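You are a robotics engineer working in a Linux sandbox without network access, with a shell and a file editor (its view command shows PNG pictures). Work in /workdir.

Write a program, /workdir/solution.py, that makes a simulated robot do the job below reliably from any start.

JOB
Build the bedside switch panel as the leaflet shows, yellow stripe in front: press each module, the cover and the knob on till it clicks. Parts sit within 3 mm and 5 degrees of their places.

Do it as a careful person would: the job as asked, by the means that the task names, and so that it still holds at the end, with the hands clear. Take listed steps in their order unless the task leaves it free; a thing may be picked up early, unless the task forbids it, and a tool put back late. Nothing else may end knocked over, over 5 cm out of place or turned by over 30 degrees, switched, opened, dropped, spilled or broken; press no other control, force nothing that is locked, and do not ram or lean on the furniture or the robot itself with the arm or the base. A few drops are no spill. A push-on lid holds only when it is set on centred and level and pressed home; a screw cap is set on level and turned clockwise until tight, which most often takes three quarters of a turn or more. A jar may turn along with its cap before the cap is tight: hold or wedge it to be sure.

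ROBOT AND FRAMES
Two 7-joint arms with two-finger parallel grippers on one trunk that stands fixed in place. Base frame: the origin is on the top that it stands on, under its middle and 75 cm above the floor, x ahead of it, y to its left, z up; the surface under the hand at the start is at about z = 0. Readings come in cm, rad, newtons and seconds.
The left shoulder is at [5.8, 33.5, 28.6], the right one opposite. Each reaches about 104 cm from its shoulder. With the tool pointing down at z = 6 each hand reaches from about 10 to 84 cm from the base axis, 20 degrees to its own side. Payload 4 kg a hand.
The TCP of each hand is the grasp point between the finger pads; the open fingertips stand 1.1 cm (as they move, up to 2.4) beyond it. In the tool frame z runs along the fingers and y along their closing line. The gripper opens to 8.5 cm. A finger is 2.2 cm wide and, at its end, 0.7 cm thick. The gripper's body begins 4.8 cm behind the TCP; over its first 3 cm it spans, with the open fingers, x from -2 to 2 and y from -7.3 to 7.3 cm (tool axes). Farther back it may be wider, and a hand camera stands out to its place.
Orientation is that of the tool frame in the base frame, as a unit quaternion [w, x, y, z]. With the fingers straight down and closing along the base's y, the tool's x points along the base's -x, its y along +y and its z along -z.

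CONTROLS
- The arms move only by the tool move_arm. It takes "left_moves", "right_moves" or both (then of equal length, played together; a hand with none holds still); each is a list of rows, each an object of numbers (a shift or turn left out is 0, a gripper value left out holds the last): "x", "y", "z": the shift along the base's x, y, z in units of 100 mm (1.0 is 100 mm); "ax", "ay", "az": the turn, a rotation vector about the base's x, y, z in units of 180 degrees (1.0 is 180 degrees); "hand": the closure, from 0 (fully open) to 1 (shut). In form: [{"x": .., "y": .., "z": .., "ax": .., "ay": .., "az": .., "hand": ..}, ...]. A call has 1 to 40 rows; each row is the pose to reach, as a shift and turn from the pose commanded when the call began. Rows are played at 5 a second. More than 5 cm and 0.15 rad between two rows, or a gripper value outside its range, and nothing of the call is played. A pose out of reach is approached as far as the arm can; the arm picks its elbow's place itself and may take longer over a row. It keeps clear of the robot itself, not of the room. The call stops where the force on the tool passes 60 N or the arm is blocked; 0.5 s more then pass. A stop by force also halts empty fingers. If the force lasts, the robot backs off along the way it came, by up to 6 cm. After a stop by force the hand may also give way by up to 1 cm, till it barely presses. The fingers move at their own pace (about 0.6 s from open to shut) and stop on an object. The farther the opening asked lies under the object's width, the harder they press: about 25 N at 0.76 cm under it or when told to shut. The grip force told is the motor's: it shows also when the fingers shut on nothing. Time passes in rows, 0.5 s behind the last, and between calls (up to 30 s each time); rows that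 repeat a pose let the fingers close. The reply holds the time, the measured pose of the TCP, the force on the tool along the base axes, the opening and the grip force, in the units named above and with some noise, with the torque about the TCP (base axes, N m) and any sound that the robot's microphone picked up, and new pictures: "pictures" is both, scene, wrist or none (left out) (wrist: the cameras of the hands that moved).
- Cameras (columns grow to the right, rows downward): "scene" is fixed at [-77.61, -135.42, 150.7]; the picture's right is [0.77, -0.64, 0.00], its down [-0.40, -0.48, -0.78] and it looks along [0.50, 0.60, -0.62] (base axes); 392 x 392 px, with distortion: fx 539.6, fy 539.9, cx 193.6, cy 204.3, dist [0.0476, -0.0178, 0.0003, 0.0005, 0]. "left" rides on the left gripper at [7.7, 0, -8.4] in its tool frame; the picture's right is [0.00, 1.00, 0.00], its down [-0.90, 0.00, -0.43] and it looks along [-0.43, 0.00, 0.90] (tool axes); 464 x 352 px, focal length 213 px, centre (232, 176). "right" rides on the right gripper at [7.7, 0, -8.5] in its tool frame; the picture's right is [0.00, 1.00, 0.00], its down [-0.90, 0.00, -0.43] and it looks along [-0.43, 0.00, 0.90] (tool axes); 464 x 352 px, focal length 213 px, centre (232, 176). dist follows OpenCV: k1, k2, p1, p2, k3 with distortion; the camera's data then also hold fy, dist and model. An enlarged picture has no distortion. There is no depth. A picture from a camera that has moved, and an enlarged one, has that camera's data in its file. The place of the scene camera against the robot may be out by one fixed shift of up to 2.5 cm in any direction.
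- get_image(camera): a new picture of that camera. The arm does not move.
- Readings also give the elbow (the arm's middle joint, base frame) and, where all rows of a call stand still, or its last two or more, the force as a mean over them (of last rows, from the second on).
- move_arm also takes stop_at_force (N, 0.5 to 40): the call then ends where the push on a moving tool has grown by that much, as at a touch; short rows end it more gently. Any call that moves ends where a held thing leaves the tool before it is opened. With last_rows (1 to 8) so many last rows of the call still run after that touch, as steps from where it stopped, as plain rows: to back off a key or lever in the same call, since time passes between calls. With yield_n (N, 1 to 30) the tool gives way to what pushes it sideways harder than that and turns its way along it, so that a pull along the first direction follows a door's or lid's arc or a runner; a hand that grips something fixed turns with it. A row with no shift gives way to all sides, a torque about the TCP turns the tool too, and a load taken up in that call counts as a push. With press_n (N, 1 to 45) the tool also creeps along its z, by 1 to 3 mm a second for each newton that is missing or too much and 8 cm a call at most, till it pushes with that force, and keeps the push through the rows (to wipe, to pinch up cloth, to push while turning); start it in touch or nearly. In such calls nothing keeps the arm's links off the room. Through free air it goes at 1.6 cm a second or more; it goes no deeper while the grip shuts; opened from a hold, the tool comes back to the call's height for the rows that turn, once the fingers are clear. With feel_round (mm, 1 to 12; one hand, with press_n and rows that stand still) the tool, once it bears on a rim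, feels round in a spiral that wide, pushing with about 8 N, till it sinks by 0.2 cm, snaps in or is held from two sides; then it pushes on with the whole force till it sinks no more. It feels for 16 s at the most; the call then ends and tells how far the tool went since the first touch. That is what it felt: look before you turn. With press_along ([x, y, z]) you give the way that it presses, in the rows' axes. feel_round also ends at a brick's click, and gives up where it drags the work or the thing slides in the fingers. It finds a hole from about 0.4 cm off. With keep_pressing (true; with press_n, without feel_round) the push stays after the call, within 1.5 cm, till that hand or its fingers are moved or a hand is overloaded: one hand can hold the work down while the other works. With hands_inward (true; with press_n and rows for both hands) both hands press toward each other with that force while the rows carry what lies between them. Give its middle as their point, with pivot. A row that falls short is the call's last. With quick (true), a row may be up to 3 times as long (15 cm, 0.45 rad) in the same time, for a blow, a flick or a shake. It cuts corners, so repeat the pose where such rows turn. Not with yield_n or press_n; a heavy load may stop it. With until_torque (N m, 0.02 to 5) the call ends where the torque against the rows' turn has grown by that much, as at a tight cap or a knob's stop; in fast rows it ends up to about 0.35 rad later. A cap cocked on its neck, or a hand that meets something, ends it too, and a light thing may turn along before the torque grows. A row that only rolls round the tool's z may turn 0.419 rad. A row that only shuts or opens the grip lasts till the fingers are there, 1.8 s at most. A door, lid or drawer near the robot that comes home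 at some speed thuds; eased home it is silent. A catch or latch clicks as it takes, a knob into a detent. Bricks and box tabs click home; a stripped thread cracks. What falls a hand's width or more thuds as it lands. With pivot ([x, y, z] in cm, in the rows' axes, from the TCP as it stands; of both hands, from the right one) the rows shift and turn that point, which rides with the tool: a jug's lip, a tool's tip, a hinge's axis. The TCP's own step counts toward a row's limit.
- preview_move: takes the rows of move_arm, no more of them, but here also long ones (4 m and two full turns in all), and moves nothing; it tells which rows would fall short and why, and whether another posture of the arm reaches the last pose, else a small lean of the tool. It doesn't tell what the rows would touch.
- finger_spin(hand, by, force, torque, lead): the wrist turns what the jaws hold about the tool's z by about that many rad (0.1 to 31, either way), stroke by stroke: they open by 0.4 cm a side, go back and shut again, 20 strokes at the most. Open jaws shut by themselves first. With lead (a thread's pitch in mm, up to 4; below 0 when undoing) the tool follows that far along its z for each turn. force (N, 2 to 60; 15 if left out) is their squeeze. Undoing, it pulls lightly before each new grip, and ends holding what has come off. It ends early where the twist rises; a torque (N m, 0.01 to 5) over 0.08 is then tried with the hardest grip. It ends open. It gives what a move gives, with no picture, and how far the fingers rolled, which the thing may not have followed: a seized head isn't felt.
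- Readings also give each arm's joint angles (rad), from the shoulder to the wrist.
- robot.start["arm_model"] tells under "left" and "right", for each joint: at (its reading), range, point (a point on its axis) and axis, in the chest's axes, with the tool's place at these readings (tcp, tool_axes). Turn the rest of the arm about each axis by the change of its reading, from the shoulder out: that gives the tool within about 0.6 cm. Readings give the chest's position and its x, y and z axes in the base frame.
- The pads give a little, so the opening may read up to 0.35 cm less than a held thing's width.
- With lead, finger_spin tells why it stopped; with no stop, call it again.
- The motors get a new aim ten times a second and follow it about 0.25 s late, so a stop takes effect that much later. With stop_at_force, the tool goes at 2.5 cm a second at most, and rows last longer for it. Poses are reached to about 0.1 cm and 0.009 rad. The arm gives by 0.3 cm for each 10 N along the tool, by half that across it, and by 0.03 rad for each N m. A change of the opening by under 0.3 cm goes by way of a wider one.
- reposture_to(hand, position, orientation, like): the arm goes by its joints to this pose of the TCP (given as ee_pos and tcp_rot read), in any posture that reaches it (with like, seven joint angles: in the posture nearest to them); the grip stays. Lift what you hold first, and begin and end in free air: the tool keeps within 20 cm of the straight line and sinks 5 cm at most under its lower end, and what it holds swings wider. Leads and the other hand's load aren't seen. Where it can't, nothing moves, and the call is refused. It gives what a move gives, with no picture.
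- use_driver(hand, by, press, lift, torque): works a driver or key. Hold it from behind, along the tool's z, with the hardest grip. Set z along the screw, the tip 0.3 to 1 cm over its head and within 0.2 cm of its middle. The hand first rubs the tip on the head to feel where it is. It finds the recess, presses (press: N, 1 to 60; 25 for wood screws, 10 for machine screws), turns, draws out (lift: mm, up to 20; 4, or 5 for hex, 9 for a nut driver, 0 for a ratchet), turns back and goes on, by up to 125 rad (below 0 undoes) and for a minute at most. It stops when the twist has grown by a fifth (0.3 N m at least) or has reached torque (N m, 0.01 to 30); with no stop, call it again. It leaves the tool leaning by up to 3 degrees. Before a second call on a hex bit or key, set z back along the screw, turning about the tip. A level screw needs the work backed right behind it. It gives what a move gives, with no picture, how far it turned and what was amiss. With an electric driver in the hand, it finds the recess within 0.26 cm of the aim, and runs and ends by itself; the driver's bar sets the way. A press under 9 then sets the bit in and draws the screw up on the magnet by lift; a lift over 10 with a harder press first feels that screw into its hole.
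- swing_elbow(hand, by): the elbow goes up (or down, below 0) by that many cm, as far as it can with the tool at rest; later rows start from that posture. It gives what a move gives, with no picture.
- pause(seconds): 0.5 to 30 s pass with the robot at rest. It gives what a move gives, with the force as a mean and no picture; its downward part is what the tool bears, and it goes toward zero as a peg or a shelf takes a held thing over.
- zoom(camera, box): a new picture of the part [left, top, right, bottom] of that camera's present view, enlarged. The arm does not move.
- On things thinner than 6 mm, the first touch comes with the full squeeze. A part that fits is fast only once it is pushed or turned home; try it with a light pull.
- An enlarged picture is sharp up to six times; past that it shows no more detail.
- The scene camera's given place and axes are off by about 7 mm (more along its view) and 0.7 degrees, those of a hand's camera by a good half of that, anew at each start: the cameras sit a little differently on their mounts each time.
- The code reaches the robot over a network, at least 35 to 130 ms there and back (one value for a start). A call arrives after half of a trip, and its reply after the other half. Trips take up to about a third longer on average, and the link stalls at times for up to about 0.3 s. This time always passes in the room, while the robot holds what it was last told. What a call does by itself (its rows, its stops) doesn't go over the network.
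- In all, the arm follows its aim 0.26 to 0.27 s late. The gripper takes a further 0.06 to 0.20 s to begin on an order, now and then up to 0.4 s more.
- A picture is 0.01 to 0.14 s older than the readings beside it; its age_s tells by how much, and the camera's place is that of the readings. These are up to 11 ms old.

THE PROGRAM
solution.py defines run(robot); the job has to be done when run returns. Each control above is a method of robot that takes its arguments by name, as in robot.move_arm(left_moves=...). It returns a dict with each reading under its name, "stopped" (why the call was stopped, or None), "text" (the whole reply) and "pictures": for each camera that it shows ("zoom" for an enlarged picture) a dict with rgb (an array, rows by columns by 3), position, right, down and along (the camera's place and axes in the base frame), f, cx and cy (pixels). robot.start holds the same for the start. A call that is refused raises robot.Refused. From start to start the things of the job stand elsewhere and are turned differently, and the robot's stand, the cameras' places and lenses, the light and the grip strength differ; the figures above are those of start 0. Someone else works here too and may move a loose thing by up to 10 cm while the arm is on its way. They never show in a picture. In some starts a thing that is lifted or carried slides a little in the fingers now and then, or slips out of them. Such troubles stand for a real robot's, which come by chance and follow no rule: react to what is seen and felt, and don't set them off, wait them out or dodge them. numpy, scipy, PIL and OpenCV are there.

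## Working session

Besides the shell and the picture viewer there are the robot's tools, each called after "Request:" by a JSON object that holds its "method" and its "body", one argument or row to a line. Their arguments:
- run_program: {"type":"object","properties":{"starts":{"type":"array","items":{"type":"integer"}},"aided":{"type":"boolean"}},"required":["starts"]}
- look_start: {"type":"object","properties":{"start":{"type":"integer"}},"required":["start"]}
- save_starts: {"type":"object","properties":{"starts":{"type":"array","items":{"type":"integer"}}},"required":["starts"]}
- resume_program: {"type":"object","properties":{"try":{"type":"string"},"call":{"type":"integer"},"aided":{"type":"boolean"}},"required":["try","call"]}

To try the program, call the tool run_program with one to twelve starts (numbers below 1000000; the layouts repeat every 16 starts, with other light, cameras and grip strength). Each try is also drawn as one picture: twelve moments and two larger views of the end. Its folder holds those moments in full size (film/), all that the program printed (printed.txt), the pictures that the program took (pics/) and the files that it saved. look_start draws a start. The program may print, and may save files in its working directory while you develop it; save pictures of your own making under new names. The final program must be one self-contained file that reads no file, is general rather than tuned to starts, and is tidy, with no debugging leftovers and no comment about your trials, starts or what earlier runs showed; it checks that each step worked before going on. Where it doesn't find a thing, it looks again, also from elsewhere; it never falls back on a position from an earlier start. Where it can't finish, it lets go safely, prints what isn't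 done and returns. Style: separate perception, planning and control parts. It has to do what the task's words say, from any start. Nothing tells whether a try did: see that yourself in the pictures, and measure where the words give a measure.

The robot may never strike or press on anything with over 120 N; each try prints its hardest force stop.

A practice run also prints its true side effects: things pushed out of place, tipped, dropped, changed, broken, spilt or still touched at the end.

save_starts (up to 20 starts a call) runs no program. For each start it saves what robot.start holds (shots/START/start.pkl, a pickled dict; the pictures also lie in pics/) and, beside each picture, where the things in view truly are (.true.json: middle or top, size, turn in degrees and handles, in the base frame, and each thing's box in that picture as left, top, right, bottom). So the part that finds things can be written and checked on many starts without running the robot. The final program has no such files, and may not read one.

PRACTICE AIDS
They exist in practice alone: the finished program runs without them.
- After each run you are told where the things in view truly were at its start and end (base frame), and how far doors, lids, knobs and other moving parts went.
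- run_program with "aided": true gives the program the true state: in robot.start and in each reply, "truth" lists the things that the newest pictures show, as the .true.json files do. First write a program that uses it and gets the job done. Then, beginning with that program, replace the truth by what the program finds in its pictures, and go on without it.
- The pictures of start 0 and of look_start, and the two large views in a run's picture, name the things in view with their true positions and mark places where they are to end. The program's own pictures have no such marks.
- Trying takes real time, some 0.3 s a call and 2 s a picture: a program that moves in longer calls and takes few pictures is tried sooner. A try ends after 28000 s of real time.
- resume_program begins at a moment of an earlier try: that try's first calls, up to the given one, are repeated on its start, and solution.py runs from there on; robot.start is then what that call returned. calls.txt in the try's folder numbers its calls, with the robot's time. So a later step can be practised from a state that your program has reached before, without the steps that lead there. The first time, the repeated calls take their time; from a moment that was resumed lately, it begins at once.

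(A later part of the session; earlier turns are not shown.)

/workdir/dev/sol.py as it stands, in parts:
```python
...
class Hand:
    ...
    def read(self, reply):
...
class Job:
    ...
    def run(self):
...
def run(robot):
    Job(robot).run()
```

```bash
cd /workdir; cat src/40_planning.py src/50_control.py
```

```text
# ======================================================================================
# Planning
# ======================================================================================

SIDES = ("left", "right")
MAST = box((2.0, 0, 5.0), (6.0, 4.0, 6.0), 2.6)
# How far the hand may stand out over the work area's border, by height: the things round
# the work area are not measured, and the tall ones stand further back than the low ones.
OVERHANG = ((0, 9.5, 10.5, 21, 22, 28, 29), (1.5, 1.5, 5, 5, 13, 13, 22))
BACK_OFF = shift(z=-7.0)     # from a grasp to where the hand takes a last look


class Arm:
    """One arm's kinematics, with the elbow held at its highest."""

    def __init__(self, start, side):
        model = start["arm_model"][side]
        joints = np.array(model["point"] + [model["tcp"]]) + start["chest position"]
        self.side, self.sign = side, 1 if side == "left" else -1
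        self.shoulder = np.r_[joints[0, :2], joints[1, 2]]
        self.upper, self.fore, self.hand = (norm(joints[k + 2] - joints[k]) for k in (1, 3, 5))
        self.limits = np.array(model["range"])[:, 1]

    def posture(self, tool):
        """Swing, lift, bend and the wrist's three angles (rad) for a pose of the tool."""
        wrist = apply(tool, -self.hand * Z) - self.shoulder
        swing, span = math.atan2(wrist[1], wrist[0]), norm(wrist)
        bend = math.acos(np.clip((span ** 2 - self.upper ** 2 - self.fore ** 2) / (2 * self.upper * self.fore), -1, 1))
        lift = math.acos(wrist[2] / span) - math.atan2(self.fore * math.sin(bend), self.upper + self.fore * math.cos(bend))
        W = Rotation.from_euler("ZY", (swing, lift + bend)).as_matrix().T @ tool[:3, :3] * (-1, -1, 1)
        return np.array([swing, lift, bend, math.atan2(W[1, 2], W[0, 2]),
                         math.acos(np.clip(W[2, 2], -1, 1)), math.atan2(W[2, 1], -W[2, 0])])

    def elbow(self, tool):
        swing, lift = self.posture(tool)[:2]
        return self.shoulder + self.upper * Rotation.from_euler("ZY", (swing, lift)).apply(Z)

    def strain(self, tool, with_roll=True):
        """Zero where all joints are well inside their ranges, one where a joint is at its margin."""
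        swing, _, bend, sway, nod, roll = self.posture(tool)
        room = [(self.limits[3] - bend - 0.035) / 0.08, (bend - 0.5) / 0.3, (2.0 - abs(swing)) / 0.3,
                (1.7 - abs(sway)) / 0.5, (self.limits[5] - nod - 0.1) / 0.2]
        if with_roll:
            room.append((self.limits[6] - abs(roll) - 0.2) / 0.3)
        return max(0.0, 1 - min(room))

    def sweep(self, A, B, roll, curved):
        """Poses from A to B that keep the last joint, now at roll, off its end stops."""
        a, b = self.posture(A), self.posture(B)
        a[5] += 2 * math.pi * round((self.sign * roll - a[5]) / (2 * math.pi))
        ends = [complex(*(T[:2, 3] - self.shoulder[:2])) for T in (A, B)]

        def at(s):
            swing, lift, bend, sway, nod, spin = a + s * (b - a)
            axes = (Rotation.from_euler("ZY", (swing, lift + bend))
                    * Rotation.from_euler("ZYZ", (sway, nod, spin + math.pi))).as_matrix()
            position = A[:3, 3] + s * (B[:3, 3] - A[:3, 3])
            if curved:
                spot = ends[0] * (ends[1] / ends[0]) ** s
                position[:2] = self.shoulder[:2] + (spot.real, spot.imag)
            return pose(position, axes)

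        rough = [at(s) for s in np.linspace(0, 1, 9)]
        count = math.ceil(8 * max(max(distance(*pair) / 3.5, angle(*pair) / 7.0, 0.1) for pair in zip(rough, rough[1:])))
        return [at(s) for s in np.arange(1, count + 1) / count]

    def parking(self):
        return pose(self.shoulder * (1, 1, 0) + (35, self.sign * 7, 44)) @ turn(Z, 180) @ DOWN


class Room:
    """What an arm must keep clear of: the robot, the table, the things and the work area's border."""

    def __init__(self, arm, other, border, things):
        self.arm, self.border, self.things = arm, border, things
        self.robot = np.array([MAST, box(arm.shoulder * (1, 1, 0.5), (0, 0, arm.shoulder[2]), 5.0),
                               box(other.shoulder * (1, 1, 0) + 35 * Z, (0, 0, 70), 6.5),
                               box(other.parking()[:3, 3] + 20 * Z, (0, 0, 28), 9.0)])

    def clearance(self, tool, balls):
        """The least distance of the balls from the table and the things."""
        centres, radii = apply(tool, balls[:, :3]), balls[:, 3]
        least = (centres[:, 2] - radii).min()
        for thing in self.things if least < 12 else ():
            least = min(least, (thing.distance(centres) - radii).min())
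        return least

    def crowding(self, tool, balls):
        """How far (cm) the balls reach into the margin round the robot, and out of the work area."""
        centres, radii = apply(tool, balls[:, :3]), balls[:, 3]
        inward = 1.0 - (box_distance(centres, self.robot) - radii).min()
        outward = (centres[:, :2] @ self.border[:, :2].T + self.border[:, 2]).max(1) + radii
        return max(0.0, inward), max(0.0, (outward - np.interp(centres[:, 2] - radii, *OVERHANG)).max())

    def cost(self, tool, balls, wanted=0.0, with_roll=True):
        """Near zero for an easy pose with the wanted clearance; infinite for one that cannot be taken."""
        strain = self.arm.strain(tool, with_roll)
        if strain > 1:
            return math.inf
        inward, outward = self.crowding(tool, balls)
        if inward > 1:
            return math.inf
        return strain + 2 * inward + 2 * outward + 10 * max(0.0, wanted - self.clearance(tool, balls))


def work_border(things):
    """The half planes (normal, offset) of the outline round the things and the robot's front."""
    points = np.vstack([thing.corners[:, :2] for thing in things])
    points = np.vstack([points, (0, points[:, 1].min()), (0, points[:, 1].max())])
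    hull = cv2.convexHull(points.astype(np.float32))[:, 0].astype(float)
    sides = np.roll(hull, -1, 0) - hull
    normals = np.c_[sides[:, 1], -sides[:, 0]] / norm(sides, axis=1)[:, None]
    return np.c_[normals, -(normals * hull).sum(1)]


def plan_route(room, start, roll, goal, balls):
    """Up, across and down from start to goal, no higher than it has to be; None if there is no way."""
    best, best_cost = None, math.inf
    for height, curved in itertools.product((0, 12, 15, 20, 26, 32, 40), (False, True)):
        A, B = (shift(z=max(0.0, height - T[2, 3])) @ T for T in (start, goal))
        cost = 0.03 * height + 0.1 * curved
        if cost < best_cost:
            across = room.arm.sweep(A, B, roll, curved)
            cost += max(min(room.cost(T, balls, 1.0, with_roll=False), 1e3) for T in across)
        if cost < best_cost:
            best, best_cost = line(start, A) + [A] + across + [B] + line(B, goal), cost
    return best if best_cost < 30 else None


def plan_view(room, point, height, headings):
    """A pose with the TCP at that height from which the camera looks down on the point past the fingers."""
    options = []
    for rank, yaw in enumerate(headings):
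        for lean in (0, 15, -15):
            tool = pose(np.r_[point[:2], height]) @ turn(Z, yaw) @ shift(6.0 - 0.2 * height) @ turn(Y, lean) @ DOWN
            options.append((room.cost(tool, hand_balls(FULL_GAP), 2.0) + 0.15 * rank + abs(lean) / 15, tool))
    return min(options, key=lambda option: option[0])


@dataclass(eq=False)
class Grasp:
    hold: np.ndarray        # the tool's pose in the part's axes
    width: float
    cost: float

    @property
    def opening(self):
        return min(FULL_GAP, self.width + 1.0)


def grasps_of(kind):
    """The ways to grip a part on two opposite sides, coming from any side of the fingers' closing line."""
    length, width, top = kind.size
    pieces = [(top - kind.thickness / 2, length, width, 0.0)]
    if kind.thickness < top:
        pieces.append((0.9, *(2 * kind.shape.solids[1, 3:5]), 2.0))
    yaws = kind.twins if kind is KNOB else (0, 180) if kind is COVER else (0, 90, 180, 270)
    leans = [0, 180] + [side * degrees for degrees in (12, 22, 32, 45, 58, 75, 90, 105, 122, 135, 150) for side in (-1, 1)]
    for (height, length, width, cost), yaw, lean in itertools.product(pieces, yaws, leans):
        across = kind is not KNOB and yaw % 180 != 0
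        span = length if across else width
        # A narrow module is best held a little to its right, as the one on its left is in place by then.
        asides = (0.3, 0.0, -0.3) if length < FINGER_WIDTH and not across else (0.0,)
        for (rank, aside), beyond in itertools.product(enumerate(asides), (0.3, -0.05)):
            hold = shift(aside, 0, height) @ turn(Z, yaw) @ turn(Y, lean) @ DOWN @ shift(z=beyond - fingertip(span))
            if not cost or box_distance(apply(hold, hand_balls(span + 0.2)[:, :3]), kind.shape.solids).min() > 0:
                yield Grasp(hold, span, cost + 1.5 * across + 0.5 * rank + 1.0 * (beyond < 0))


def load_balls(kind, hold):
    """A held part as balls in the tool's axes."""
    corners = apply(inv(hold), kind.shape.corners)
    return np.c_[corners, np.zeros(len(corners))]


def release_height(room, tool, grasp):
    """How far above that pose the fingers have to let go, so as to touch nothing."""
    balls = np.vstack([hand_balls(grasp.width), hand_balls(grasp.opening)])
    return next((z for z in np.arange(0, 2, 0.1) if room.clearance(shift(z=z) @ tool, balls) > 0.1), 2.0)


def lean_cost(tool):
    lean = 180 - tilt(tool)
    return lean / 14 if lean < 62 else math.inf


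def plan_grasp(room, thing, goals, play, now):
    """The cheapest grasp of a thing that can bring it to within play above one of the goals: cost, grasp, goal."""
    best = (math.inf, None, None)
    options = [(grasp.cost + (lean_cost(thing.pose @ grasp.hold) + lean_cost(goals[0] @ grasp.hold)) / 2, grasp)
               for grasp in grasps_of(thing.kind)]
    for cost, grasp in sorted(options, key=lambda option: option[0]):
        if cost >= best[0]:
            break
        tool, balls = thing.pose @ grasp.hold, hand_balls(grasp.opening)
        clearance = room.clearance(tool, balls)
        if clearance < 0.08:
            continue
        cost += room.cost(tool, balls) + room.cost(tool @ BACK_OFF, balls) / 2
        cost += 6 * max(0.0, 0.5 - clearance) + angle(now, tool) / 400
        for goal in goals:
            total = cost + angle(thing.pose, goal) / 200
            if total < best[0]:
                total += room.cost(shift(z=play) @ goal @ grasp.hold, balls, 0.1)
            if total < best[0]:
                height = release_height(room, goal @ grasp.hold, grasp)
                total += height + room.arm.strain(shift(z=height) @ goal @ grasp.hold)
                if total < best[0] and height <= play and room.arm.strain(shift(z=height) @ goal @ grasp.hold) <= 1:
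                    best = (total, grasp, goal)
    return best


def plan_rests(room, boards, kind, lie):
    """Poses in which a part, tilted by lie, can be laid on a free place of a board."""
    radius, spots = norm(kind.size[:2]) / 2, []
    for board in boards:
        xs, ys = (np.arange(3.0 - size / 2, size / 2 - 2.9, 1.0) for size in board.kind.size[:2])
        spots += list(apply(board.pose, list(itertools.product(xs, ys, (BOARD_TOP,)))))
    spots = np.array(spots)
    space = np.min([thing.distance(spots + 2 * Z) for thing in room.things if thing not in boards], 0)
    merit = np.minimum(space, radius + 5) - 0.05 * abs(spots[:, 1]) - 0.05 * abs(spots[:, 0] - 26)
    chosen = []
    for k in np.argsort(-merit):
        if len(chosen) < 3 and space[k] > radius + 0.3 and all(norm(spots[k] - spot) > 5 for spot in chosen):
            chosen.append(spots[k])
    lie = lie @ shift(z=-kind.size[2] / 2)
    lie = shift(z=-apply(lie, kind.shape.corners)[:, 2].min()) @ lie
    return [pose(spot) @ turn(Z, yaw) @ lie for spot in chosen for yaw in range(0, 360, 45)]


def plan_turning_spot(room, frame):
    """The place nearest to the frame at which it can be turned all round, or else the roomiest."""
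    spots = np.array(list(itertools.product(np.arange(19, 32, 0.5), np.arange(-25, 25, 0.5), (0.4,))))
    space = [box_distance(spots + 4 * Z, room.robot) + 1, 3.5 - (spots[:, :2] @ room.border[:, :2].T + room.border[:, 2]).max(1)]
    space += [thing.distance(spots) for thing in room.things]
    merit = np.minimum(np.min(space, 0), 15.0) - 0.03 * norm(spots - frame.pose[:3, 3], axis=1)
    return spots[merit.argmax()] * (1, 1, 0)


def plan_frame_grasp(room, frame, spot):
    """The pinch on two ribs with which the frame goes to the spot and turns to the front: cost, hold, stations."""
    stations = [frame.pose, pose(spot, frame.pose[:3, :3]), pose(spot) @ turn(Z, FRONT)]
    holds = [shift(z=2.3) @ turn(Z, yaw) @ DOWN @ shift(z=-fingertip(RIB_SPAN)) for yaw in (90, 270)]
    options = [(sum(room.cost(T @ hold, hand_balls(RIB_SPAN + 1)) for T in stations)
                + 0.1 * abs(np.diff([room.arm.posture(T @ hold)[5] for T in stations])).sum(), hold, stations)
               for hold in holds]
    return min(options, key=lambda option: option[0])


def plan_press(room, spot, gap, now):
    """A pose with the fingertips flat on the spot, whose axes are the frame's: cost, pose."""
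    tools = [spot @ turn(Z, yaw) @ DOWN @ shift(z=-fingertip(gap)) for yaw in (0, 90, 180, 270)]
    return min(((room.cost(shift(z=1) @ tool, hand_balls(gap)) + angle(now, tool) / 400, tool) for tool in tools),
               key=lambda option: option[0])


# ======================================================================================
# Control
# ======================================================================================

class Hand:
    """Moves one arm and its fingers, keeps its readings and takes pictures with its camera."""

    def __init__(self, robot, side):
        self.robot, self.side = robot, side
        self.clicks = 0
        self.read(robot.start)
        self.lens = robot.start["pictures"][side]
        self.mount = inv(self.tool) @ camera_pose(self.lens)
        self.correction = np.eye(4)

    def read(self, reply):
        w, x, y, z = reply[f"{self.side}_tcp_rot"]
        self.tool = pose(reply[f"{self.side}_ee_pos"], Rotation.from_quat((x, y, z, w)).as_matrix())
        self.gap = reply[f"{self.side}_finger_gap"]
        self.force = np.array(reply[f"{self.side}_wrist_force"])
        self.roll = reply[f"{self.side}_joint angles"][6]
        self.elbow = np.array(reply[f"{self.side}_elbow"])
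        self.clicks += any(sound in str(reply.get("heard")) for sound in ("snap", "click"))
        return not reply["stopped"]

    def play(self, rows, **options):
        return self.read(self.robot.move_arm(**{f"{self.side}_moves": rows}, **options))

    def follow(self, path, gap=None, **options):
        """Goes through the poses and comes to rest; False if something stopped it."""
        origin, path = self.tool, path + path[-1:] * 2
        for first in range(0, len(path), 24):
            rows = []
            for T in path[first:first + 24]:
                motion = np.r_[(T[:3, 3] - origin[:3, 3]) / 10, rotation_between(origin, T) / math.pi]
                rows.append(dict(zip(("x", "y", "z", "ax", "ay", "az"), motion.tolist())))
                if gap is not None:
                    rows[-1]["hand"] = 1 - gap / FULL_GAP
            if not self.play(rows, **options):
                return False
            origin = T
        return True

    def go(self, goal, step=3.0, **options):
        return self.follow(line(self.tool, goal, step), **options)

    def rise(self, by, step=1.5, **options):
        return self.go(shift(z=by) @ self.tool, step, **options)

    def settle(self, goal):
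        """Goes to a near pose in free air and takes out what is left of the error."""
        for _ in range(4):
            self.go(goal, 1.0)
            if norm((self.tool - goal)[:2, 3]) < 0.06 and angle(self.tool, goal) < 0.3:
                break

    def set_gap(self, gap):
        self.play([{"hand": 1 - gap / FULL_GAP}])

    def lift_elbow(self):
        self.read(self.robot.swing_elbow(hand=self.side, by=40))

    def look(self, points=None, margin=1.0):
        """A picture enlarged round the points, or the whole picture."""
        height, width = self.lens["rgb"].shape[:2]
        size, corner = np.array([width, height], float), np.zeros(2)
        if points is not None:
            seen = apply(inv(self.tool @ self.mount @ self.correction), points)
            depth = np.maximum(seen[:, 2:], 3.0)
            pixels = np.clip((self.lens["cx"], self.lens["cy"]) + self.lens["f"] * seen[:, :2] / depth, 0, size)
            span = np.ptp(pixels, axis=0) + 2 * margin * self.lens["f"] / depth.mean()
            window = size * np.clip((span / size).max(), 1 / 6, 1)
            corner = np.clip((pixels.min(0) + pixels.max(0) - window) / 2, 0, size - window)
            size = window
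        reply = self.robot.zoom(camera=self.side, box=np.r_[corner, corner + size].tolist())
        return View(reply["pictures"]["zoom"], self.tool, self.gap, self.correction)
```

```bash
cd /workdir; cat src/60_job.py; cat dev/build.py dev/tail_rec.py dev/show.py dev/tools.py; ls runs dev
```

```text
# ======================================================================================
# The job
# ======================================================================================

HOVER = 6.3             # a carried part's bottom then clears everything on the panel
VIEW_HEIGHT = 28.0
RAIL_TOP = 1.6
TILE = np.array([(-8.5, -11.5, 0), (8.5, 11.5, 0)])


class Setback(Exception):
    """Something went wrong; it can be tried again after a new look."""


@dataclass(eq=False)
class Load:
    side: str
    kind: Kind
    grasp: Grasp
    hold: np.ndarray        # the tool's pose in the part's axes, as last seen


class Job:
    def __init__(self, robot):
        self.robot = robot
        self.hands = {side: Hand(robot, side) for side in SIDES}
        self.arms = {side: Arm(robot.start, side) for side in SIDES}
        self.border = np.array([(1.0, 0, -60), (0, 1.0, -60), (0, -1.0, -60)])
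        self.frame, self.boards, self.loose, self.done = None, [], [], []
        self.load = None
        self.lost_at = None     # near where the part in work was last known

    @property
    def clicks(self):
        return sum(hand.clicks for hand in self.hands.values())

    # ---- moving about ----------------------------------------------------------------

    def room(self, side, *without):
        things = self.boards + self.loose + ([self.frame] if self.frame else [])
        other = self.arms[SIDES[side == "left"]]
        return Room(self.arms[side], other, self.border, [thing for thing in things if thing not in without])

    def move(self, side, goal, gap=None):
        hand, arm = self.hands[side], self.arms[side]
        balls = hand_balls(max(hand.gap, gap or 0))
        if self.load and self.load.side == side:
            balls, gap = np.vstack([balls, load_balls(self.load.kind, self.load.hold)]), None
        path = plan_route(self.room(side), hand.tool, hand.roll, goal, balls)
        if path is None:
            raise Setback(f"the {side} arm has no clear way")
        arrived = hand.follow(path, gap) and distance(hand.tool, goal) < 1.0
        self.check_load()
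        if not arrived:
            raise Setback(f"the {side} arm was stopped on its way")
        if norm(hand.elbow - arm.elbow(hand.tool)) > 12:
            hand.lift_elbow()

    def park(self, side):
        if distance(self.hands[side].tool, self.arms[side].parking()) > 2:
            self.move(side, self.arms[side].parking(), FULL_GAP)

    def travel(self, side, goal, gap=None):
        self.park(SIDES[side == "left"])
        self.move(side, goal, gap)

    def check_load(self):
        if self.load and self.hands[self.load.side].gap < self.load.grasp.width - 0.6:
            load, self.load = self.load, None
            self.lost_at = (self.lost_at + 2 * self.hands[load.side].tool[:3, 3]) / 3
            raise Setback(f"the {load.kind.name} slipped out of the fingers")

    # ---- looking ---------------------------------------------------------------------

    def level_at(self, kind, place):
        if any(board.distance([np.r_[place[:2], BOARD_TOP / 2]])[0] < 0 for board in self.boards):
            return RAIL_TOP if kind is COVER else BOARD_TOP
        return 0.0

    def look_down(self, point, height=VIEW_HEIGHT, headings=(180, 135, 225, 90, 270), sides=SIDES):
        """Brings the camera of the handier arm over the point and gives that hand."""
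        options = {side: plan_view(self.room(side), point, height, headings) for side in sides}
        side = min(options, key=lambda side: options[side][0] + norm(self.hands[side].tool[:2, 3] - point[:2]) / 20)
        self.travel(side, options[side][1], FULL_GAP)
        return self.hands[side]

    def survey(self):
        """Finds the boards, the frame and the parts, and takes the cameras' mounting errors out."""
        for hand in self.hands.values():
            if hand.tool[2, 3] < 33:
                hand.rise(34 - hand.tool[2, 3], 3.0)
        for side in SIDES:
            self.park(side)
        views = [self.look_down(np.array([26.0, y]), 31.0, sides=[side]).look() for side, y in (("right", -12), ("left", 12))]
        self.boards = find_boards(views)
        frames = [frame for view in views for frame in find_upright(view, FRAME, self.level_at)]
        if not frames:
            raise Setback("the frame is not in sight")
        self.frame = frames[0]
        self.border = work_border(self.boards + [self.frame])
        for side in SIDES:
            views = [self.look_down(self.frame.centre, 17.0, (yaw, yaw + 25, yaw - 25), [side]).look(self.frame.corners)
                     for yaw in (90, 180, 270)]
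            self.hands[side].correction, self.frame.pose = calibrate(views, self.frame.pose)
        for board in sorted(self.boards, key=lambda board: board.centre[1]):
            self.scan(board.centre)

    def missing(self, kind):
        needed = sum(step.kind is kind for step in LEAFLET[len(self.done):])
        return needed - sum(thing.kind is kind for thing in self.loose)

    def scan(self, point):
        """Renews what is known of the upright loose parts round a point."""
        view = self.look_down(point).look(np.r_[point[:2], 3.0] + TILE, 1.5)
        self.loose = [thing for thing in self.loose if not view.contains(view.project(thing.corners)).all()]
        for kind in dict.fromkeys(step.kind for step in LEAFLET[len(self.done):]):
            for thing in find_upright(view, kind, self.level_at):
                if self.frame.distance([thing.centre])[0] > 0.5 and box_distance(apply(inv(self.frame.pose), [thing.centre]), FRAME_SPACE)[0] > 0:
                    self.loose = [old for old in self.loose if distance(old.pose, thing.pose) > 1.8] + [thing]
        return view

    def search(self, kind):
        """Looks for a part, in any way it may lie, first where it was last known and then everywhere."""
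        places = [np.array([x, y, 0.0]) for x in (18, 31) for y in range(-45, 46, 15)]
        if self.lost_at is not None:
            places = [self.lost_at] + sorted(places, key=lambda place: norm(place - self.lost_at))
        for place in places:
            views = [self.scan(place)]
            if self.missing(kind) <= 0:
                return
            views += [self.look_down(place + offset).look(np.r_[place[:2], 3.0] + TILE, 1.5)
                      for offset in ((5, 11, 0), (5, -11, 0))]
            score, thing = find_fallen(views, kind, self.loose + [self.frame])
            if score > 0.55:
                self.loose.append(thing)
                return
        raise Setback(f"the {kind.name} is nowhere to be seen")

    def remeasure(self, hand, thing, slack, reach=0.6):
        """Renews a loose part's pose from close by and tells how far it is from where it was thought to be."""
        view, others = hand.look(thing.corners), [other for other in self.loose + [self.frame] if other is not thing]
        T = fit([view], thing.kind.shape, thing.pose, slack, reach, others)
        if likeness([view], thing.kind.shape, T, others) < 0.5:
            raise Setback(f"the {thing.kind.name} is no longer where it was")
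        moved, thing.pose = abs(apply(T, thing.kind.shape.corners) - thing.corners).max(), T
        return moved

    # ---- the frame -------------------------------------------------------------------

    def face_frame(self):
        for _ in range(4):
            if abs(wrap(heading(self.frame.pose) - FRONT)) < 8 and self.frame.pose[0, 3] > 18:
                return
            spot = plan_turning_spot(self.room("left", self.frame), self.frame)
            options = {side: plan_frame_grasp(self.room(side, self.frame), self.frame, spot) for side in SIDES}
            side = min(options, key=lambda side: options[side][0])
            hand, (_, hold, stations) = self.hands[side], options[side]
            self.travel(side, self.frame.pose @ hold @ BACK_OFF, RIB_SPAN + 1.1)
            self.frame.pose = fit([hand.look(self.frame.corners)], FRAME.shape, self.frame.pose, ON_A_LEVEL)
            hand.go(shift(z=2) @ self.frame.pose @ hold)
            hand.go(self.frame.pose @ hold, 0.3, stop_at_force=6)
            hand.set_gap(0)
            lifted = [shift(z=1.0) @ T @ hold for T in stations]
            (hand.go(lifted[0], 0.3) and hand.go(lifted[1], 1.0)
             and hand.follow(self.arms[side].sweep(lifted[1], lifted[2], hand.roll, False))
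             and hand.go(stations[2] @ hold, 0.3))
            hand.set_gap(RIB_SPAN + 1.1)
            self.frame.pose = shift(*(hand.tool @ inv(hold))[:2, 3]) @ turn(Z, heading(hand.tool @ inv(hold)))
            hand.rise(7)
            self.frame.pose = fit([hand.look(self.frame.corners)], FRAME.shape, self.frame.pose, ON_A_LEVEL, 1.0)

    # ---- one step of the leaflet -----------------------------------------------------

    def best_grasp(self, things, goals, play):
        options = [(math.inf, None, None, None, None)]
        for thing, side in itertools.product(things, SIDES if goals else ()):
            cost, grasp, goal = plan_grasp(self.room(side, thing), thing, goals, play, self.hands[side].tool)
            options.append((cost + norm(self.arms[side].shoulder - thing.centre) / 100, side, thing, grasp, goal))
        return min(options, key=lambda option: option[0])

    def rests(self, thing, lie):
        return plan_rests(self.room("left", thing), self.boards, thing.kind, lie)

    def choose(self, step):
        """Which arm takes which part how, and to where: to its home, or first to a handier rest."""
        things = [thing for thing in self.loose if thing.kind is step.kind]
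        homes = [self.frame.pose @ step.home @ turn(Z, twin) for twin in step.kind.twins]
        cost, *choice = self.best_grasp([t for t in things if tilt(t.pose) < 40], homes, step.entry - 0.7)
        if cost < 12:
            return *choice, True
        for lies in ([np.eye(4)], [turn(axis, degrees) for axis in (X, Y) for degrees in (-90, 90)]):
            cost, *choice = min((self.best_grasp([thing], self.rests(thing, lie), 0.3) for thing in things for lie in lies),
                                key=lambda option: option[0])
            if cost < 15:
                return *choice, False
        raise Setback(f"no way was found to grip the {step.kind.name}")

    def pick(self, side, thing, grasp):
        hand, upright = self.hands[side], tilt(thing.pose) < 3
        self.travel(side, thing.pose @ grasp.hold @ BACK_OFF, grasp.opening)
        self.loose.remove(thing)
        self.lost_at = thing.centre
        self.remeasure(hand, thing, ANY_HEIGHT if upright else ANY_WAY)
        hand.go(thing.pose @ grasp.hold @ shift(z=-2.5))
        if not hand.go(thing.pose @ grasp.hold, 0.3, stop_at_force=5):
            raise Setback(f"the fingers met something at the {thing.kind.name}")
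        if self.remeasure(hand, thing, ON_A_LEVEL if upright else ANY_WAY) > 0.45:
            raise Setback(f"the {thing.kind.name} has moved")
        hand.set_gap(0)
        if abs(hand.gap - grasp.width) > 0.4:
            hand.set_gap(grasp.opening)
            raise Setback(f"the {thing.kind.name} was not gripped")
        self.load = Load(side, thing.kind, grasp, grasp.hold)

    def look_at_load(self, target):
        """Renews how the part sits in the fingers; gives the views, which also show the target."""
        hand, kind = self.hands[self.load.side], self.load.kind
        held = Thing(kind, hand.tool @ inv(self.load.hold))
        views = [hand.look(), hand.look(np.vstack([held.corners, Thing(kind, target).corners]))]
        held.pose = measure_held(views, kind, held.pose)
        if held.pose is None:
            raise Setback(f"the {kind.name} is not seen in the fingers")
        self.load.hold = inv(held.pose) @ hand.tool
        return views, held

    def let_go(self):
        load, self.load = self.load, None
        hand = self.hands[load.side]
        self.lost_at = Thing(load.kind, hand.tool @ inv(load.hold)).centre
        hand.set_gap(load.grasp.opening)
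        hand.go(hand.tool @ BACK_OFF, 1.5)

    def set_down(self, rest):
        hand = self.hands[self.load.side]
        self.travel(self.load.side, shift(z=2.5) @ rest @ self.load.hold)
        self.look_at_load(rest)
        hand.go(shift(z=1.0) @ rest @ self.load.hold, 1.0)
        hand.go(shift(z=-0.3) @ rest @ self.load.hold, 0.12, stop_at_force=3)
        self.let_go()

    def align(self, step, home):
        """Brings the held part over its home; gives the tool's pose with the part at home."""
        hand, up = self.hands[self.load.side], shift(z=HOVER - step.home[2, 3])
        self.travel(self.load.side, up @ self.frame.pose @ home @ self.load.hold)
        for _ in range(5):
            views, held = self.look_at_load(self.frame.pose @ home)
            self.frame.pose = fit(views, self.frame.kind.shape, self.frame.pose, ON_A_LEVEL, others=[held])
            if likeness(views, self.frame.kind.shape, self.frame.pose, [held]) < 0.5:
                raise Setback("the frame is no longer where it was")
            tool = self.frame.pose @ home @ self.load.hold
            if distance(up @ tool, hand.tool) < 0.5 and angle(tool, hand.tool) < 3:
                return tool
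            hand.go(up @ tool, 1.0)
            self.check_load()
        raise Setback(f"the {step.kind.name} could not be lined up")

    def insert(self, step, tool):
        hand = self.hands[self.load.side]
        release = release_height(self.room(self.load.side), tool, self.load.grasp)
        hand.settle(shift(z=step.entry + 0.4) @ tool)
        self.check_load()
        hand.go(shift(z=max(release, step.entry - 0.9)) @ tool, 0.12, stop_at_force=9)
        if hand.tool[2, 3] - tool[2, 3] > step.entry - 0.4:
            raise Setback(f"the {step.kind.name} does not go in")
        hand.go(shift(z=release or -0.6) @ tool, 0.12, stop_at_force=17)
        self.let_go()

    def press(self, step):
        for x in (-9.9, 9.9) if step.kind is COVER else (0.0,):
            spot, gap = self.frame.pose @ step.home @ shift(x, 0, step.kind.size[2]), 2.0 if step.kind is FAN else 0.0
            options = {side: plan_press(self.room(side), spot, gap, self.hands[side].tool) for side in SIDES}
            side = min(options, key=lambda side: options[side][0] + distance(self.hands[side].tool, spot) / 60)
            hand, tool = self.hands[side], options[side][1]
            self.travel(side, shift(z=step.entry + 1.5) @ tool, gap)
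            hand.go(shift(z=-1.0) @ tool, 0.15, stop_at_force=24)
            hand.rise(5)

    def recover(self):
        if self.load:
            raise RuntimeError("setback with a load")
        for hand in self.hands.values():
            if hand.tool[2, 3] < 10:
                hand.go(hand.tool @ BACK_OFF, 1.5)

    def mount(self, step):
        self.lost_at = None
        for _ in range(8):
            try:
                if not any(thing.kind is step.kind for thing in self.loose) or self.lost_at is not None:
                    self.search(step.kind)
                side, thing, grasp, goal, to_home = self.choose(step)
                home = inv(self.frame.pose) @ goal
                self.pick(side, thing, grasp)
                if not to_home:
                    self.set_down(goal)
                    continue
                clicks = self.clicks
                self.insert(step, self.align(step, home))
                if clicks == self.clicks:
                    self.press(step)
                panel = Shape(1).add(self.frame.kind.shape, np.eye(4)).add(step.kind.shape, step.home, only_marks=True)
                self.frame.kind = Kind("panel", panel, FRAME.size, FRAME.thickness)
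                self.done.append(step)
                return
            except Setback as setback:
                self.recover()
        raise RuntimeError("gave up")

    def run(self):
        self.survey()
        self.face_frame()
        for step in LEAFLET:
            self.mount(step)
        for side in SIDES:
            self.park(side)


def run(robot):
    Job(robot).run()
import glob, sys
src = ''.join(open(f).read() for f in sorted(glob.glob('/workdir/src/*.py')))
src = src.rstrip('\n') + '\n'
open('/workdir/dev/sol.py', 'w').write(src)
for tail in sys.argv[1:]:
    if tail != 'clean': src += '\n\n' + open(tail).read()
if len(sys.argv) > 1: open('/workdir/solution.py', 'w').write(src)
import pickle, traceback, time
_NAMES = ('module', 'frame', 'cover plate', 'knob')
class Recorder:
    def __init__(self, robot):
        self._r, self.start, self.Refused, self.log = robot, robot.start, robot.Refused, [('start', {}, robot.start)]
    def __getattr__(self, name):
        def call(**kw):
            r = getattr(self._r, name)(**kw)
            self.log.append((name, kw, r))
            n = len(self.log) - 1
            if r.get('stopped') or r.get('heard') or ('out of reach' in r.get('text', '') and name != 'swing_elbow'):
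                s = 'left' if ('left_moves' in kw or kw.get('hand') == 'left') else 'right'
                ex = [l for l in r['text'].split('\n') if not l.startswith(('left_', 'right_', 'chest', 'time_s')) and 'allow a turn' not in l]
                print(f'   [{n}] {name} {r.get("time_s")} {r.get(s + "_ee_pos")} F={r.get(s + "_wrist_force")} gap={r.get(s + "_finger_gap")}', ' | '.join(ex)[:150])
            return r
        return call
def _trace(name):
    f = getattr(Job, name)
    def g(self, *a, **k):
        def d(x):
            if isinstance(x, str): return x
            if isinstance(x, Step): return x.kind.name
            if isinstance(x, Thing): return f'{x.kind.name}@{np.round(x.pose[:3, 3], 1)},{heading(x.pose):.0f},{tilt(x.pose):.0f}'
            if isinstance(x, Grasp): return f'g(w={x.width},c={x.cost:.1f},lean={180 - tilt(x.hold):.0f})'
            if isinstance(x, Kind): return x.name
            return ''
        if name not in ('choose', 'align', 'insert'): print(f'[{len(self.robot.log) - 1}] {name}', *[d(x) for x in a])
        try:
            return f(self, *a, **k)
        except Setback as e:
            if not getattr(e, 'told', 0): print(f'[{len(self.robot.log) - 1}] SETBACK', e); e.told = 1
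            raise
    setattr(Job, name, g)
for _n in ('pick', 'press', 'search', 'set_down', 'choose', 'align', 'insert', 'recover'):
    if hasattr(Job, _n): _trace(_n)
_run = run
def run(robot):
    rec = Recorder(robot); t0 = time.process_time()
    try:
        _run(rec)
    except Exception:
        print(traceback.format_exc()[-600:])
    print('calls', len(rec.log), 'pictures', sum(n == 'zoom' for n, _, _ in rec.log), 'cpu', round(time.process_time() - t0))
    for _, _, r in rec.log[1:]:
        for p in r.get('pictures', {}).values():
            p['png'] = cv2.imencode('.png', p.pop('rgb'))[1]
    pickle.dump(rec.log, open('log.pkl', 'wb'))
import sys, pickle, numpy as np
def load(run):
    import glob, cv2
    d=glob.glob(f'/workdir/runs/{int(run):03d}_*')[0]
    log=pickle.load(open(d+'/log.pkl','rb'))
    for _,_,r in log[1:]:
        for p in r.get('pictures',{}).values():
            if 'png' in p: p['rgb']=cv2.imdecode(p['png'],1)
    return log
if __name__=='__main__':
    log=load(sys.argv[1]); a,b=int(sys.argv[2]),int(sys.argv[3])
    for n,(name,kw,r) in list(enumerate(log))[a:b+1]:
        s='left' if ('left_moves' in kw or kw.get('hand')=='left' or kw.get('camera')=='left') else 'right'
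        o={k:v for k,v in kw.items() if 'moves' not in k and k not in('box','hand','camera')}
        rows=kw.get(s+'_moves',[])
        if name=='zoom':
            print(n,'zoom',s,'f',r['pictures']['zoom']['f'],[(t['name'][:9],t['centre'],t['yaw'],t['tilt']) for t in r.get('truth',[]) if any(t['name'].endswith(k) for k in('module','frame','cover plate','fan knob'))] if len(sys.argv)>4 else '')
        else:
            print(n,name[:5],s[0],len(rows),o or '',r.get('time_s'),r.get(s+'_ee_pos'),'F',r.get(s+'_wrist_force'),'gap',r.get(s+'_finger_gap'),r.get(s+'_grip_force'),*(['q',r.get(s+'_joint angles'),r.get(s+'_elbow')] if len(sys.argv)>5 else []),r.get('heard') or '',(r.get('stopped') or '')[:70])
import sys; sys.path.insert(0,'/workdir/dev')
from sol import *
import time, show
from PIL import Image
np.set_printoptions(precision=2,suppress=True,linewidth=190)
def getview(log,n,corr=None):
    name,kw,r=log[n]; s=kw['camera']
    k=n
    while s+'_ee_pos' not in log[k][2]: k-=1
    q=log[k][2]; w,x,y,z=q[s+'_tcp_rot']
    v=View(r['pictures']['zoom'],pose(q[s+'_ee_pos'],Rotation.from_quat((x,y,z,w)).as_matrix()),q[s+'_finger_gap'],np.eye(4) if corr is None else corr[s])
    v.rgb=r['pictures']['zoom']['rgb']; v.side=s; v.truth=r.get('truth',[])
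    return v
def overlay(view, things, k=2, gain=1.3, others=()):
    im = cv2.resize(np.clip(view.rgb * gain, 0, 255).astype(np.uint8), None, fx=k, fy=k, interpolation=cv2.INTER_CUBIC)
    for t in things:
        shape,T=t.kind.shape,t.pose
        idx, m, n, w = match_edges(view, shape, T, 0.08, [o for o in others if o is not t])
        if not len(idx): continue
        uv = view.project(apply(T, shape.points[idx])); r = abs(((uv - m) * n).sum(1))
        for p, ri, wi in zip(uv, r, w):
            cv2.circle(im, (int((p[0] * k - .5) * 16), int((p[1] * k - .5) * 16)), 20, (0, 255, 0) if ri < max(1,.05*view.scale(T[:3,3])) and wi > 0.1 else (255, 0, 255), -1, cv2.LINE_AA, 4)
    return im
def sheet(ims,cols,path='/workdir/view/a.png'):
    ims=list(ims)
    while len(ims)%cols: ims.append(np.zeros_like(ims[0]))
    Image.fromarray(np.vstack([np.hstack(ims[i:i+cols]) for i in range(0,len(ims),cols)])).save(path)
KINDS={'fan module':FAN,'light module':LIGHT,'privacy module':PRIVACY,'charger module':CHARGER,'three pin module':SOCKET,'cover plate':COVER,'fan knob':KNOB,'switch frame':FRAME}
HALF={FAN:2.15,LIGHT:1.8,PRIVACY:1.8,CHARGER:1.65,SOCKET:1.65,COVER:.5,KNOB:.8,FRAME:1.75}
def truth(r):
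    out=[]
    for t in r if isinstance(r,list) else r.get('truth',[]):
        if t['name'] in KINDS:
            k=KINDS[t['name']]; c=t['centre']; z=c[2]-HALF[k]
            for lv in (0,.8,1.6):
                if abs(z-lv)<.07: z=lv
            th=Thing(k,shift(c[0],c[1],z)@turn(Z,t['yaw'])); th.tilt=t['tilt']; th.c=c; out.append(th)
    return out
def corrections(log):
    corr={}
    zs=[n for n,(name,kw,r) in enumerate(log) if name=='zoom']
    F=[t for t in truth(log[zs[1]][2])+truth(log[zs[0]][2]) if t.kind is FRAME][0].pose
    for ns in (zs[2:5],zs[5:8]):
        V=[getview(log,n) for n in ns]
        corr[V[0].side],F=calibrate(V,F)
    return corr,F
dev:
base.py
build.py
eng.py
fitall.py
fitframe.py
fitmods.py
kin.py
mont.py
mount0L.pkl
mount0Lb.pkl
rect.py
show.py
sol.py
t2.py
t_find.py
t_plan.py
tail_rec.py
tools.py

runs:
002_start0
003_start15
004_start0
005_start0
006_start0
007_start0
009_start0
010_start0
010_start10
010_start12
010_start6
```

```bash
cd /workdir; export OMP_NUM_THREADS=1
python3 - <<'E'
s=open('dev/show.py').read()
s=s.replace("d=glob.glob(f'/workdir/runs/{int(run):03d}_*')[0]","run=str(run); d=glob.glob(f'/workdir/runs/{int(run.split(\":\")[0]):03d}_'+('start'+run.split(':')[1] if ':' in run else '*'))[0]")
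open('dev/show.py','w').write(s)
E
python3 dev/show.py 10:12 28 52 t | cut -c1-330; echo; python3 dev/show.py 10:10 28 50 t | cut -c1-330; cat runs/010_start12/printed.txt | head -30; cat runs/010_start10/printed.txt | head -30
```

```text
28 move_ r 14  78.0 [40.74, -39.82, 44.01] F [0.0, 0.0, 0.6] gap 8.48 0.1  
29 move_ l 14  81.4 [26.19, 25.57, 27.89] F [0.0, 0.3, -0.2] gap 8.54 0.0  
30 zoom left f 582.5 [('switch fr', [19.8, -1.0, 1.8], 4.0, 0), ('fan modul', [21.7, 20.1, 3.0], 106.0, 0), ('light mod', [29.6, 20.6, 2.6], 32.0, 0), ('light mod', [22.0, 32.0, 2.6], -90.0, 0), ('privacy m', [31.0, 32.0, 2.6], -90.0, 0), ('charger m', [31.0, 25.5, 2.5], -90.0, 0), ('three pin', [22.6, -20.8, 2.5], -89.0, 0), ('
31 move_ l 14  87.6 [40.78, 40.22, 44.02] F [0.1, 0.6, 0.0] gap 8.54 0.2  
32 move_ r 22  93.0 [20.11, -1.37, 11.35] F [0.7, 0.2, 0.3] gap 5.94 0.0  
33 zoom right f 281.4 [('switch fr', [19.8, -1.0, 1.8], 4.0, 0), ('fan modul', [21.7, 20.1, 3.0], 106.0, 0), ('light mod', [29.6, 20.6, 2.6], 32.0, 0), ('light mod', [22.0, 32.0, 2.6], -90.0, 0), ('privacy m', [31.0, 32.0, 2.6], -90.0, 0), ('charger m', [31.0, 25.5, 2.5], -90.0, 0), ('three pin', [22.6, -20.8, 2.5], -89.0, 0), (
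34 move_ r 4  94.5 [19.75, -0.91, 6.5] F [-0.5, -0.4, -0.3] gap 5.94 0.1  
35 move_ r 9 {'stop_at_force': 6} 96.9 [19.68, -0.93, 4.41] F [1.7, -0.3, 1.2] gap 5.94 0.1  
36 move_ r 1  98.6 [19.75, -0.91, 4.43] F [1.4, -1.6, -0.6] gap 4.78 42.4  
37 move_ r 6  100.4 [19.77, -1.14, 5.35] F [-1.2, 0.4, -14.2] gap 4.78 42.4  
38 move_ r 5  102.0 [21.52, 0.97, 5.55] F [0.6, 0.9, -13.7] gap 4.78 42.6  
39 move_ r 16  105.6 [21.65, 1.23, 5.92] F [0.1, 0.0, 0.5] gap 0.0 35.0  stopped in row 16 (right hand): the held thing left the tool; the comm
40 move_ r 1  107.0 [21.64, 1.15, 5.93] F [0.2, -0.2, 0.7] gap 5.84 0.1  
41 move_ r 7  109.0 [21.62, 1.13, 12.92] F [-0.2, 0.3, -0.2] gap 5.84 0.0  
42 zoom right f 308.8 [('switch fr', [21.4, 1.1, 1.8], -13.0, 0), ('fan modul', [21.7, 20.1, 3.0], 106.0, 0), ('light mod', [29.6, 20.6, 2.6], 32.0, 0), ('light mod', [22.0, 32.0, 2.6], -90.0, 0), ('privacy m', [31.0, 32.0, 2.6], -90.0, 0), ('charger m', [31.0, 25.5, 2.5], -90.0, 0), ('three pin', [22.6, -20.8, 2.5], -89.0, 0), 
43 move_ r 17  113.5 [21.48, 20.1, 12.48] F [0.1, 0.3, -0.6] gap 5.45 0.0  
44 zoom right f 947.5 [('switch fr', [21.4, 1.1, 1.8], -13.0, 0), ('fan modul', [21.7, 20.1, 3.0], 106.0, 0), ('light mod', [29.6, 20.6, 2.6], 32.0, 0), ('light mod', [22.0, 32.0, 2.6], -90.0, 0), ('privacy m', [31.0, 32.0, 2.6], -90.0, 0), ('charger m', [31.0, 25.5, 2.5], -90.0, 0), ('three pin', [22.6, -20.8, 2.5], -89.0, 0), 
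45 move_ r 4  115.0 [21.75, 20.09, 8.03] F [0.1, 0.1, 0.5] gap 5.45 0.0  
46 move_ r 11 {'stop_at_force': 5} 117.8 [21.98, 20.04, 5.52] F [-0.5, -0.9, 0.3] gap 5.45 0.1  
47 zoom right f 608.5 [('switch fr', [21.4, 1.1, 1.8], -13.0, 0), ('fan modul', [21.7, 20.1, 3.0], 106.0, 0), ('light mod', [29.6, 20.6, 2.6], 32.0, 0), ('light mod', [22.0, 32.0, 2.6], -90.0, 0), ('privacy m', [31.0, 32.0, 2.6], -90.0, 0), ('charger m', [31.0, 25.5, 2.5], -90.0, 0), ('three pin', [22.6, -20.8, 2.5], -89.0, 0), 
48 move_ r 1  119.4 [21.97, 20.06, 5.56] F [-0.7, -0.7, 1.0] gap 4.53 41.9  
49 move_ r 24  124.9 [21.32, 9.88, 11.95] F [-0.1, -0.1, 0.2] gap 4.49 42.8  
50 move_ r 8  127.1 [21.24, 7.85, 10.88] F [0.5, 0.7, -0.5] gap 4.49 42.6  
51 zoom right f 213.0 [('switch fr', [21.4, 1.1, 1.8], -13.0, 0), ('fan modul', [21.2, 7.7, 8.3], -91.0, 0), ('light mod', [29.6, 20.6, 2.6], 32.0, 0), ('light mod', [22.0, 32.0, 2.6], -90.0, 0), ('privacy m', [31.0, 32.0, 2.6], -90.0, 0), ('charger m', [31.0, 25.5, 2.5], -90.0, 0), ('three pin', [22.6, -20.8, 2.5], -89.0, 0), (
52 zoom right f 523.2 [('switch fr', [21.4, 1.1, 1.8], -13.0, 0), ('fan modul', [21.2, 7.7, 8.3], -91.0, 0), ('light mod', [29.6, 20.6, 2.6], 32.0, 0), ('light mod', [22.0, 32.0, 2.6], -90.0, 0), ('privacy m', [31.0, 32.0, 2.6], -90.0, 0), ('charger m', [31.0, 25.5, 2.5], -90.0, 0), ('three pin', [22.6, -20.8, 2.5], -89.0, 0), (

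28 zoom right f 565.7 [('switch fr', [12.6, 1.0, 1.8], -87.0, 0), ('fan modul', [22.0, 22.0, 3.0], -90.0, 0), ('light mod', [31.0, 19.0, 2.6], -90.0, 0), ('light mod', [20.8, 30.4, 2.6], 163.0, 0), ('privacy m', [31.0, 32.0, 2.6], -90.0, 0), ('charger m', [30.3, 26.9, 2.5], 121.0, 0), ('three pin', [22.0, -22.0, 2.5], -90.0, 0),
29 move_ r 14  78.7 [41.27, -39.73, 43.94] F [0.4, -0.5, -0.3] gap 8.51 0.0  
30 move_ l 14  82.0 [26.84, 25.86, 28.09] F [0.4, 0.9, -0.3] gap 8.53 0.0  
31 zoom left f 574.6 [('switch fr', [12.6, 1.0, 1.8], -87.0, 0), ('fan modul', [22.0, 22.0, 3.0], -90.0, 0), ('light mod', [31.0, 19.0, 2.6], -90.0, 0), ('light mod', [20.8, 30.4, 2.6], 163.0, 0), ('privacy m', [31.0, 32.0, 2.6], -90.0, 0), ('charger m', [30.3, 26.9, 2.5], 121.0, 0), ('fan knob', [22.0, -32.0, 1.6], -90.0, 0), (
32 move_ l 14  87.9 [40.78, 40.0, 44.03] F [-0.2, -0.1, -0.3] gap 8.53 0.1  
33 move_ r 23  93.8 [12.47, 0.81, 11.42] F [-0.9, -0.3, -0.3] gap 5.94 0.1  
34 zoom right f 289.3 [('switch fr', [12.6, 1.0, 1.8], -87.0, 0), ('fan modul', [22.0, 22.0, 3.0], -90.0, 0), ('light mod', [31.0, 19.0, 2.6], -90.0, 0), ('light mod', [20.8, 30.4, 2.6], 163.0, 0), ('privacy m', [31.0, 32.0, 2.6], -90.0, 0), ('charger m', [30.3, 26.9, 2.5], 121.0, 0), ('fan knob', [22.0, -32.0, 1.6], -90.0, 0), 
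35 move_ r 4  95.3 [12.58, 0.85, 6.31] F [0.1, -0.6, 0.5] gap 5.94 0.2  
36 move_ r 9 {'stop_at_force': 6} 97.7 [12.62, 1.08, 4.61] F [0.0, -0.1, -0.1] gap 5.94 0.0  
37 move_ r 1  99.0 [12.6, 1.07, 4.62] F [-0.3, -0.7, 0.5] gap 0.01 20.3  
38 move_ r 5  100.6 [12.66, 0.97, 5.48] F [-0.8, -0.1, 0.0] gap 0.01 20.6  
39 move_ r 12  103.6 [21.52, 0.42, 5.47] F [-7.4, 0.2, 1.7] gap 0.01 20.7  
40 move_ r 3  104.8 [22.07, 0.52, 5.45] F [-6.0, -0.6, 1.7] gap 0.01 20.8  
41 move_ r 6  106.6 [22.08, 0.49, 5.38] F [-8.5, -4.2, 25.9] gap 0.01 19.2  
42 move_ r 1  108.5 [22.1, 0.48, 5.39] F [0.4, -0.2, 1.1] gap 5.89 0.3  
43 move_ r 7  110.5 [22.42, 0.53, 11.43] F [0.1, -0.1, 0.4] gap 5.89 0.0  
44 zoom right f 293.4 [('switch fr', [26.0, 2.0, 1.8], -83.0, 0), ('fan modul', [22.0, 22.0, 3.0], -90.0, 0), ('light mod', [31.0, 19.0, 2.6], -90.0, 0), ('light mod', [20.8, 30.4, 2.6], 163.0, 0), ('privacy m', [31.0, 32.0, 2.6], -90.0, 0), ('charger m', [30.3, 26.9, 2.5], 121.0, 0), ('fan knob', [22.0, -32.0, 1.6], -90.0, 0), 
45 move_ r 19  115.4 [22.05, 22.02, 12.45] F [0.4, -0.1, 0.4] gap 5.49 0.0  
46 zoom right f 962.4 [('switch fr', [26.0, 2.0, 1.8], -83.0, 0), ('fan modul', [22.0, 22.0, 3.0], -90.0, 0), ('light mod', [31.0, 19.0, 2.6], -90.0, 0), ('light mod', [20.8, 30.4, 2.6], 163.0, 0), ('privacy m', [31.0, 32.0, 2.6], -90.0, 0), ('charger m', [30.3, 26.9, 2.5], 121.0, 0), ('fan knob', [22.0, -32.0, 1.6], -90.0, 0), 
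47 move_ r 4  116.9 [21.93, 21.92, 7.96] F [0.8, 0.2, 0.0] gap 5.49 0.1  
48 move_ r 11 {'stop_at_force': 5} 119.7 [22.06, 21.91, 5.54] F [1.0, 1.3, -0.7] gap 5.49 0.0  
49 zoom right f 631.1 [('switch fr', [26.0, 2.0, 1.8], -83.0, 0), ('fan modul', [22.0, 22.0, 3.0], -90.0, 0), ('light mod', [31.0, 19.0, 2.6], -90.0, 0), ('light mod', [20.8, 30.4, 2.6], 163.0, 0), ('privacy m', [31.0, 32.0, 2.6], -90.0, 0), ('charger m', [30.3, 26.9, 2.5], 121.0, 0), ('fan knob', [22.0, -32.0, 1.6], -90.0, 0), 
50 move_ r 1  121.5 [22.08, 21.87, 5.59] F [-0.3, 0.2, 2.6] gap 4.48 29.5  
   [39] move_arm 105.6 [21.65, 1.23, 5.92] F=[0.1, 0.0, 0.5] gap=0.0 stopped in row 16 (right hand): the held thing left the tool; the commanded pose is now the measured one
[42] pick right fan module@[21.7 20.1  0.8],106,0 g(w=4.45,c=0.0,lean=0)
[52] SETBACK the frame is no longer where it was
[52] recover
 handling of the above exception, another exception occurred:

Traceback (most recent call last):
  File "solution.py", line 1410, in run
    _run(rec)
    ~~~~^^^^^
  File "solution.py", line 1368, in run
    Job(robot).run()
    ~~~~~~~~~~~~~~^^
  File "solution.py", line 1362, in run
    self.mount(step)
    ~~~~~~~~~~^^^^^^
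  File "solution.py", line 1355, in mount
    self.recover()
    ~~~~~~~~~~~~^^
  File "solution.py", line 1399, in g
    return f(self, *a, **k)
  File "solution.py", line 1329, in recover
    raise RuntimeError("setback with a load")
RuntimeError: setback with a load

calls 53 pictures 16 cpu 11
[44] pick right fan module@[22.  22.   0.8],-91,0 g(w=4.45,c=0.0,lean=0)
[53] SETBACK the frame is no longer where it was
[53] recover
 handling of the above exception, another exception occurred:

Traceback (most recent call last):
  File "solution.py", line 1410, in run
    _run(rec)
    ~~~~^^^^^
  File "solution.py", line 1368, in run
    Job(robot).run()
    ~~~~~~~~~~~~~~^^
  File "solution.py", line 1362, in run
    self.mount(step)
    ~~~~~~~~~~^^^^^^
  File "solution.py", line 1355, in mount
    self.recover()
    ~~~~~~~~~~~~^^
  File "solution.py", line 1399, in g
    return f(self, *a, **k)
  File "solution.py", line 1329, in recover
    raise RuntimeError("setback with a load")
RuntimeError: setback with a load

calls 54 pictures 16 cpu 9
```

```bash
cd /workdir; export OMP_NUM_THREADS=1; cat dev/t_find.py; cat runs/010_start6/printed.txt | cut -c1-150 | head -20; python3 dev/show.py 10:6 0 200 | grep zoom | head -14 | tr '\n' ';'
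```

```text
import sys; sys.path.insert(0,'dev')
from sol import *
import time, show
np.set_printoptions(precision=2,suppress=True,linewidth=170)
log=show.load(9)
def view(n):
    name,kw,r=log[n]; s=kw['camera']
    k=n
    while s+'_ee_pos' not in log[k][2]: k-=1
    q=log[k][2]; w,x,y,z=q[s+'_tcp_rot']
    return View(r['pictures']['zoom'],pose(q[s+'_ee_pos'],Rotation.from_quat((x,y,z,w)).as_matrix()),q[s+'_finger_gap'],np.eye(4))
B=find_boards([view(9),view(13)])
for b in B: print(b.pose[:3,3],heading(b.pose),b.kind.size)
lv=lambda kind,p: (1.6 if kind is COVER else .8) if abs(p[1])>15 else 0
for n in (9,13):
    t=time.time(); print([(f.pose[:3,3],heading(f.pose),likeness([view(n)],FRAME.shape,f.pose)) for f in find_upright(view(n),FRAME,lv)],time.time()-t)
for n in (32,35):
  for k in (FAN,LIGHT,PRIVACY,CHARGER,SOCKET,COVER,KNOB):
    t=time.time(); print(n,k.name,[(f.pose[:3,3],round(heading(f.pose)),round(likeness([view(n)],k.shape,f.pose),2)) for f in find_upright(view(n),k,lv)],round(time.time()-t,2))
t=time.time(); print([len(list(grasps_of(k))) for k in (FAN,LIGHT,COVER,KNOB)],time.time()-t,[len(list(tumbles(k))) for k in (FAN,COVER,KNOB)])
[30] pick right fan module@[17.2 22.   0.8],-90,0 g(w=4.45,c=0.0,lean=0)
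   [47] move_arm 116.7 [21.01, 6.76, 6.05] F=[-1.8, -2.9, 13.6] gap=4.44 heard: snap
[49] pick left light module@[17.2 32.   0.8],-90,0 g(w=4.45,c=0.0,lean=45)
[65] press light module
   [68] move_arm 166.6 [21.18, 3.45, 7.11] F=[-4.1, 3.7, 31.0] gap=0.01 heard: snap
[69] search light module
[82] SETBACK no way was found to grip the light module
[82] recover
[82] SETBACK no way was found to grip the light module
[82] recover
[82] SETBACK no way was found to grip the light module
[82] recover
[82] SETBACK no way was found to grip the light module
[82] recover
[82] SETBACK no way was found to grip the light module
[82] recover
[82] SETBACK no way was found to grip the light module
[82] recover
[82] SETBACK no way was found to grip the light module
[82] recover
8 zoom right f 213.0 ;11 zoom left f 213.0 ;13 zoom left f 314.2 ;15 zoom left f 356.3 ;17 zoom left f 306.7 ;20 zoom right f 305.3 ;22 zoom right f 364.8 ;25 zoom right f 313.8 ;27 zoom right f 581.2 ;30 zoom left f 596.4 ;34 zoom right f 958.7 ;37 zoom right f 634.8 ;40 zoom right f 213.0 ;41 zoom right f 548.4 ;
```

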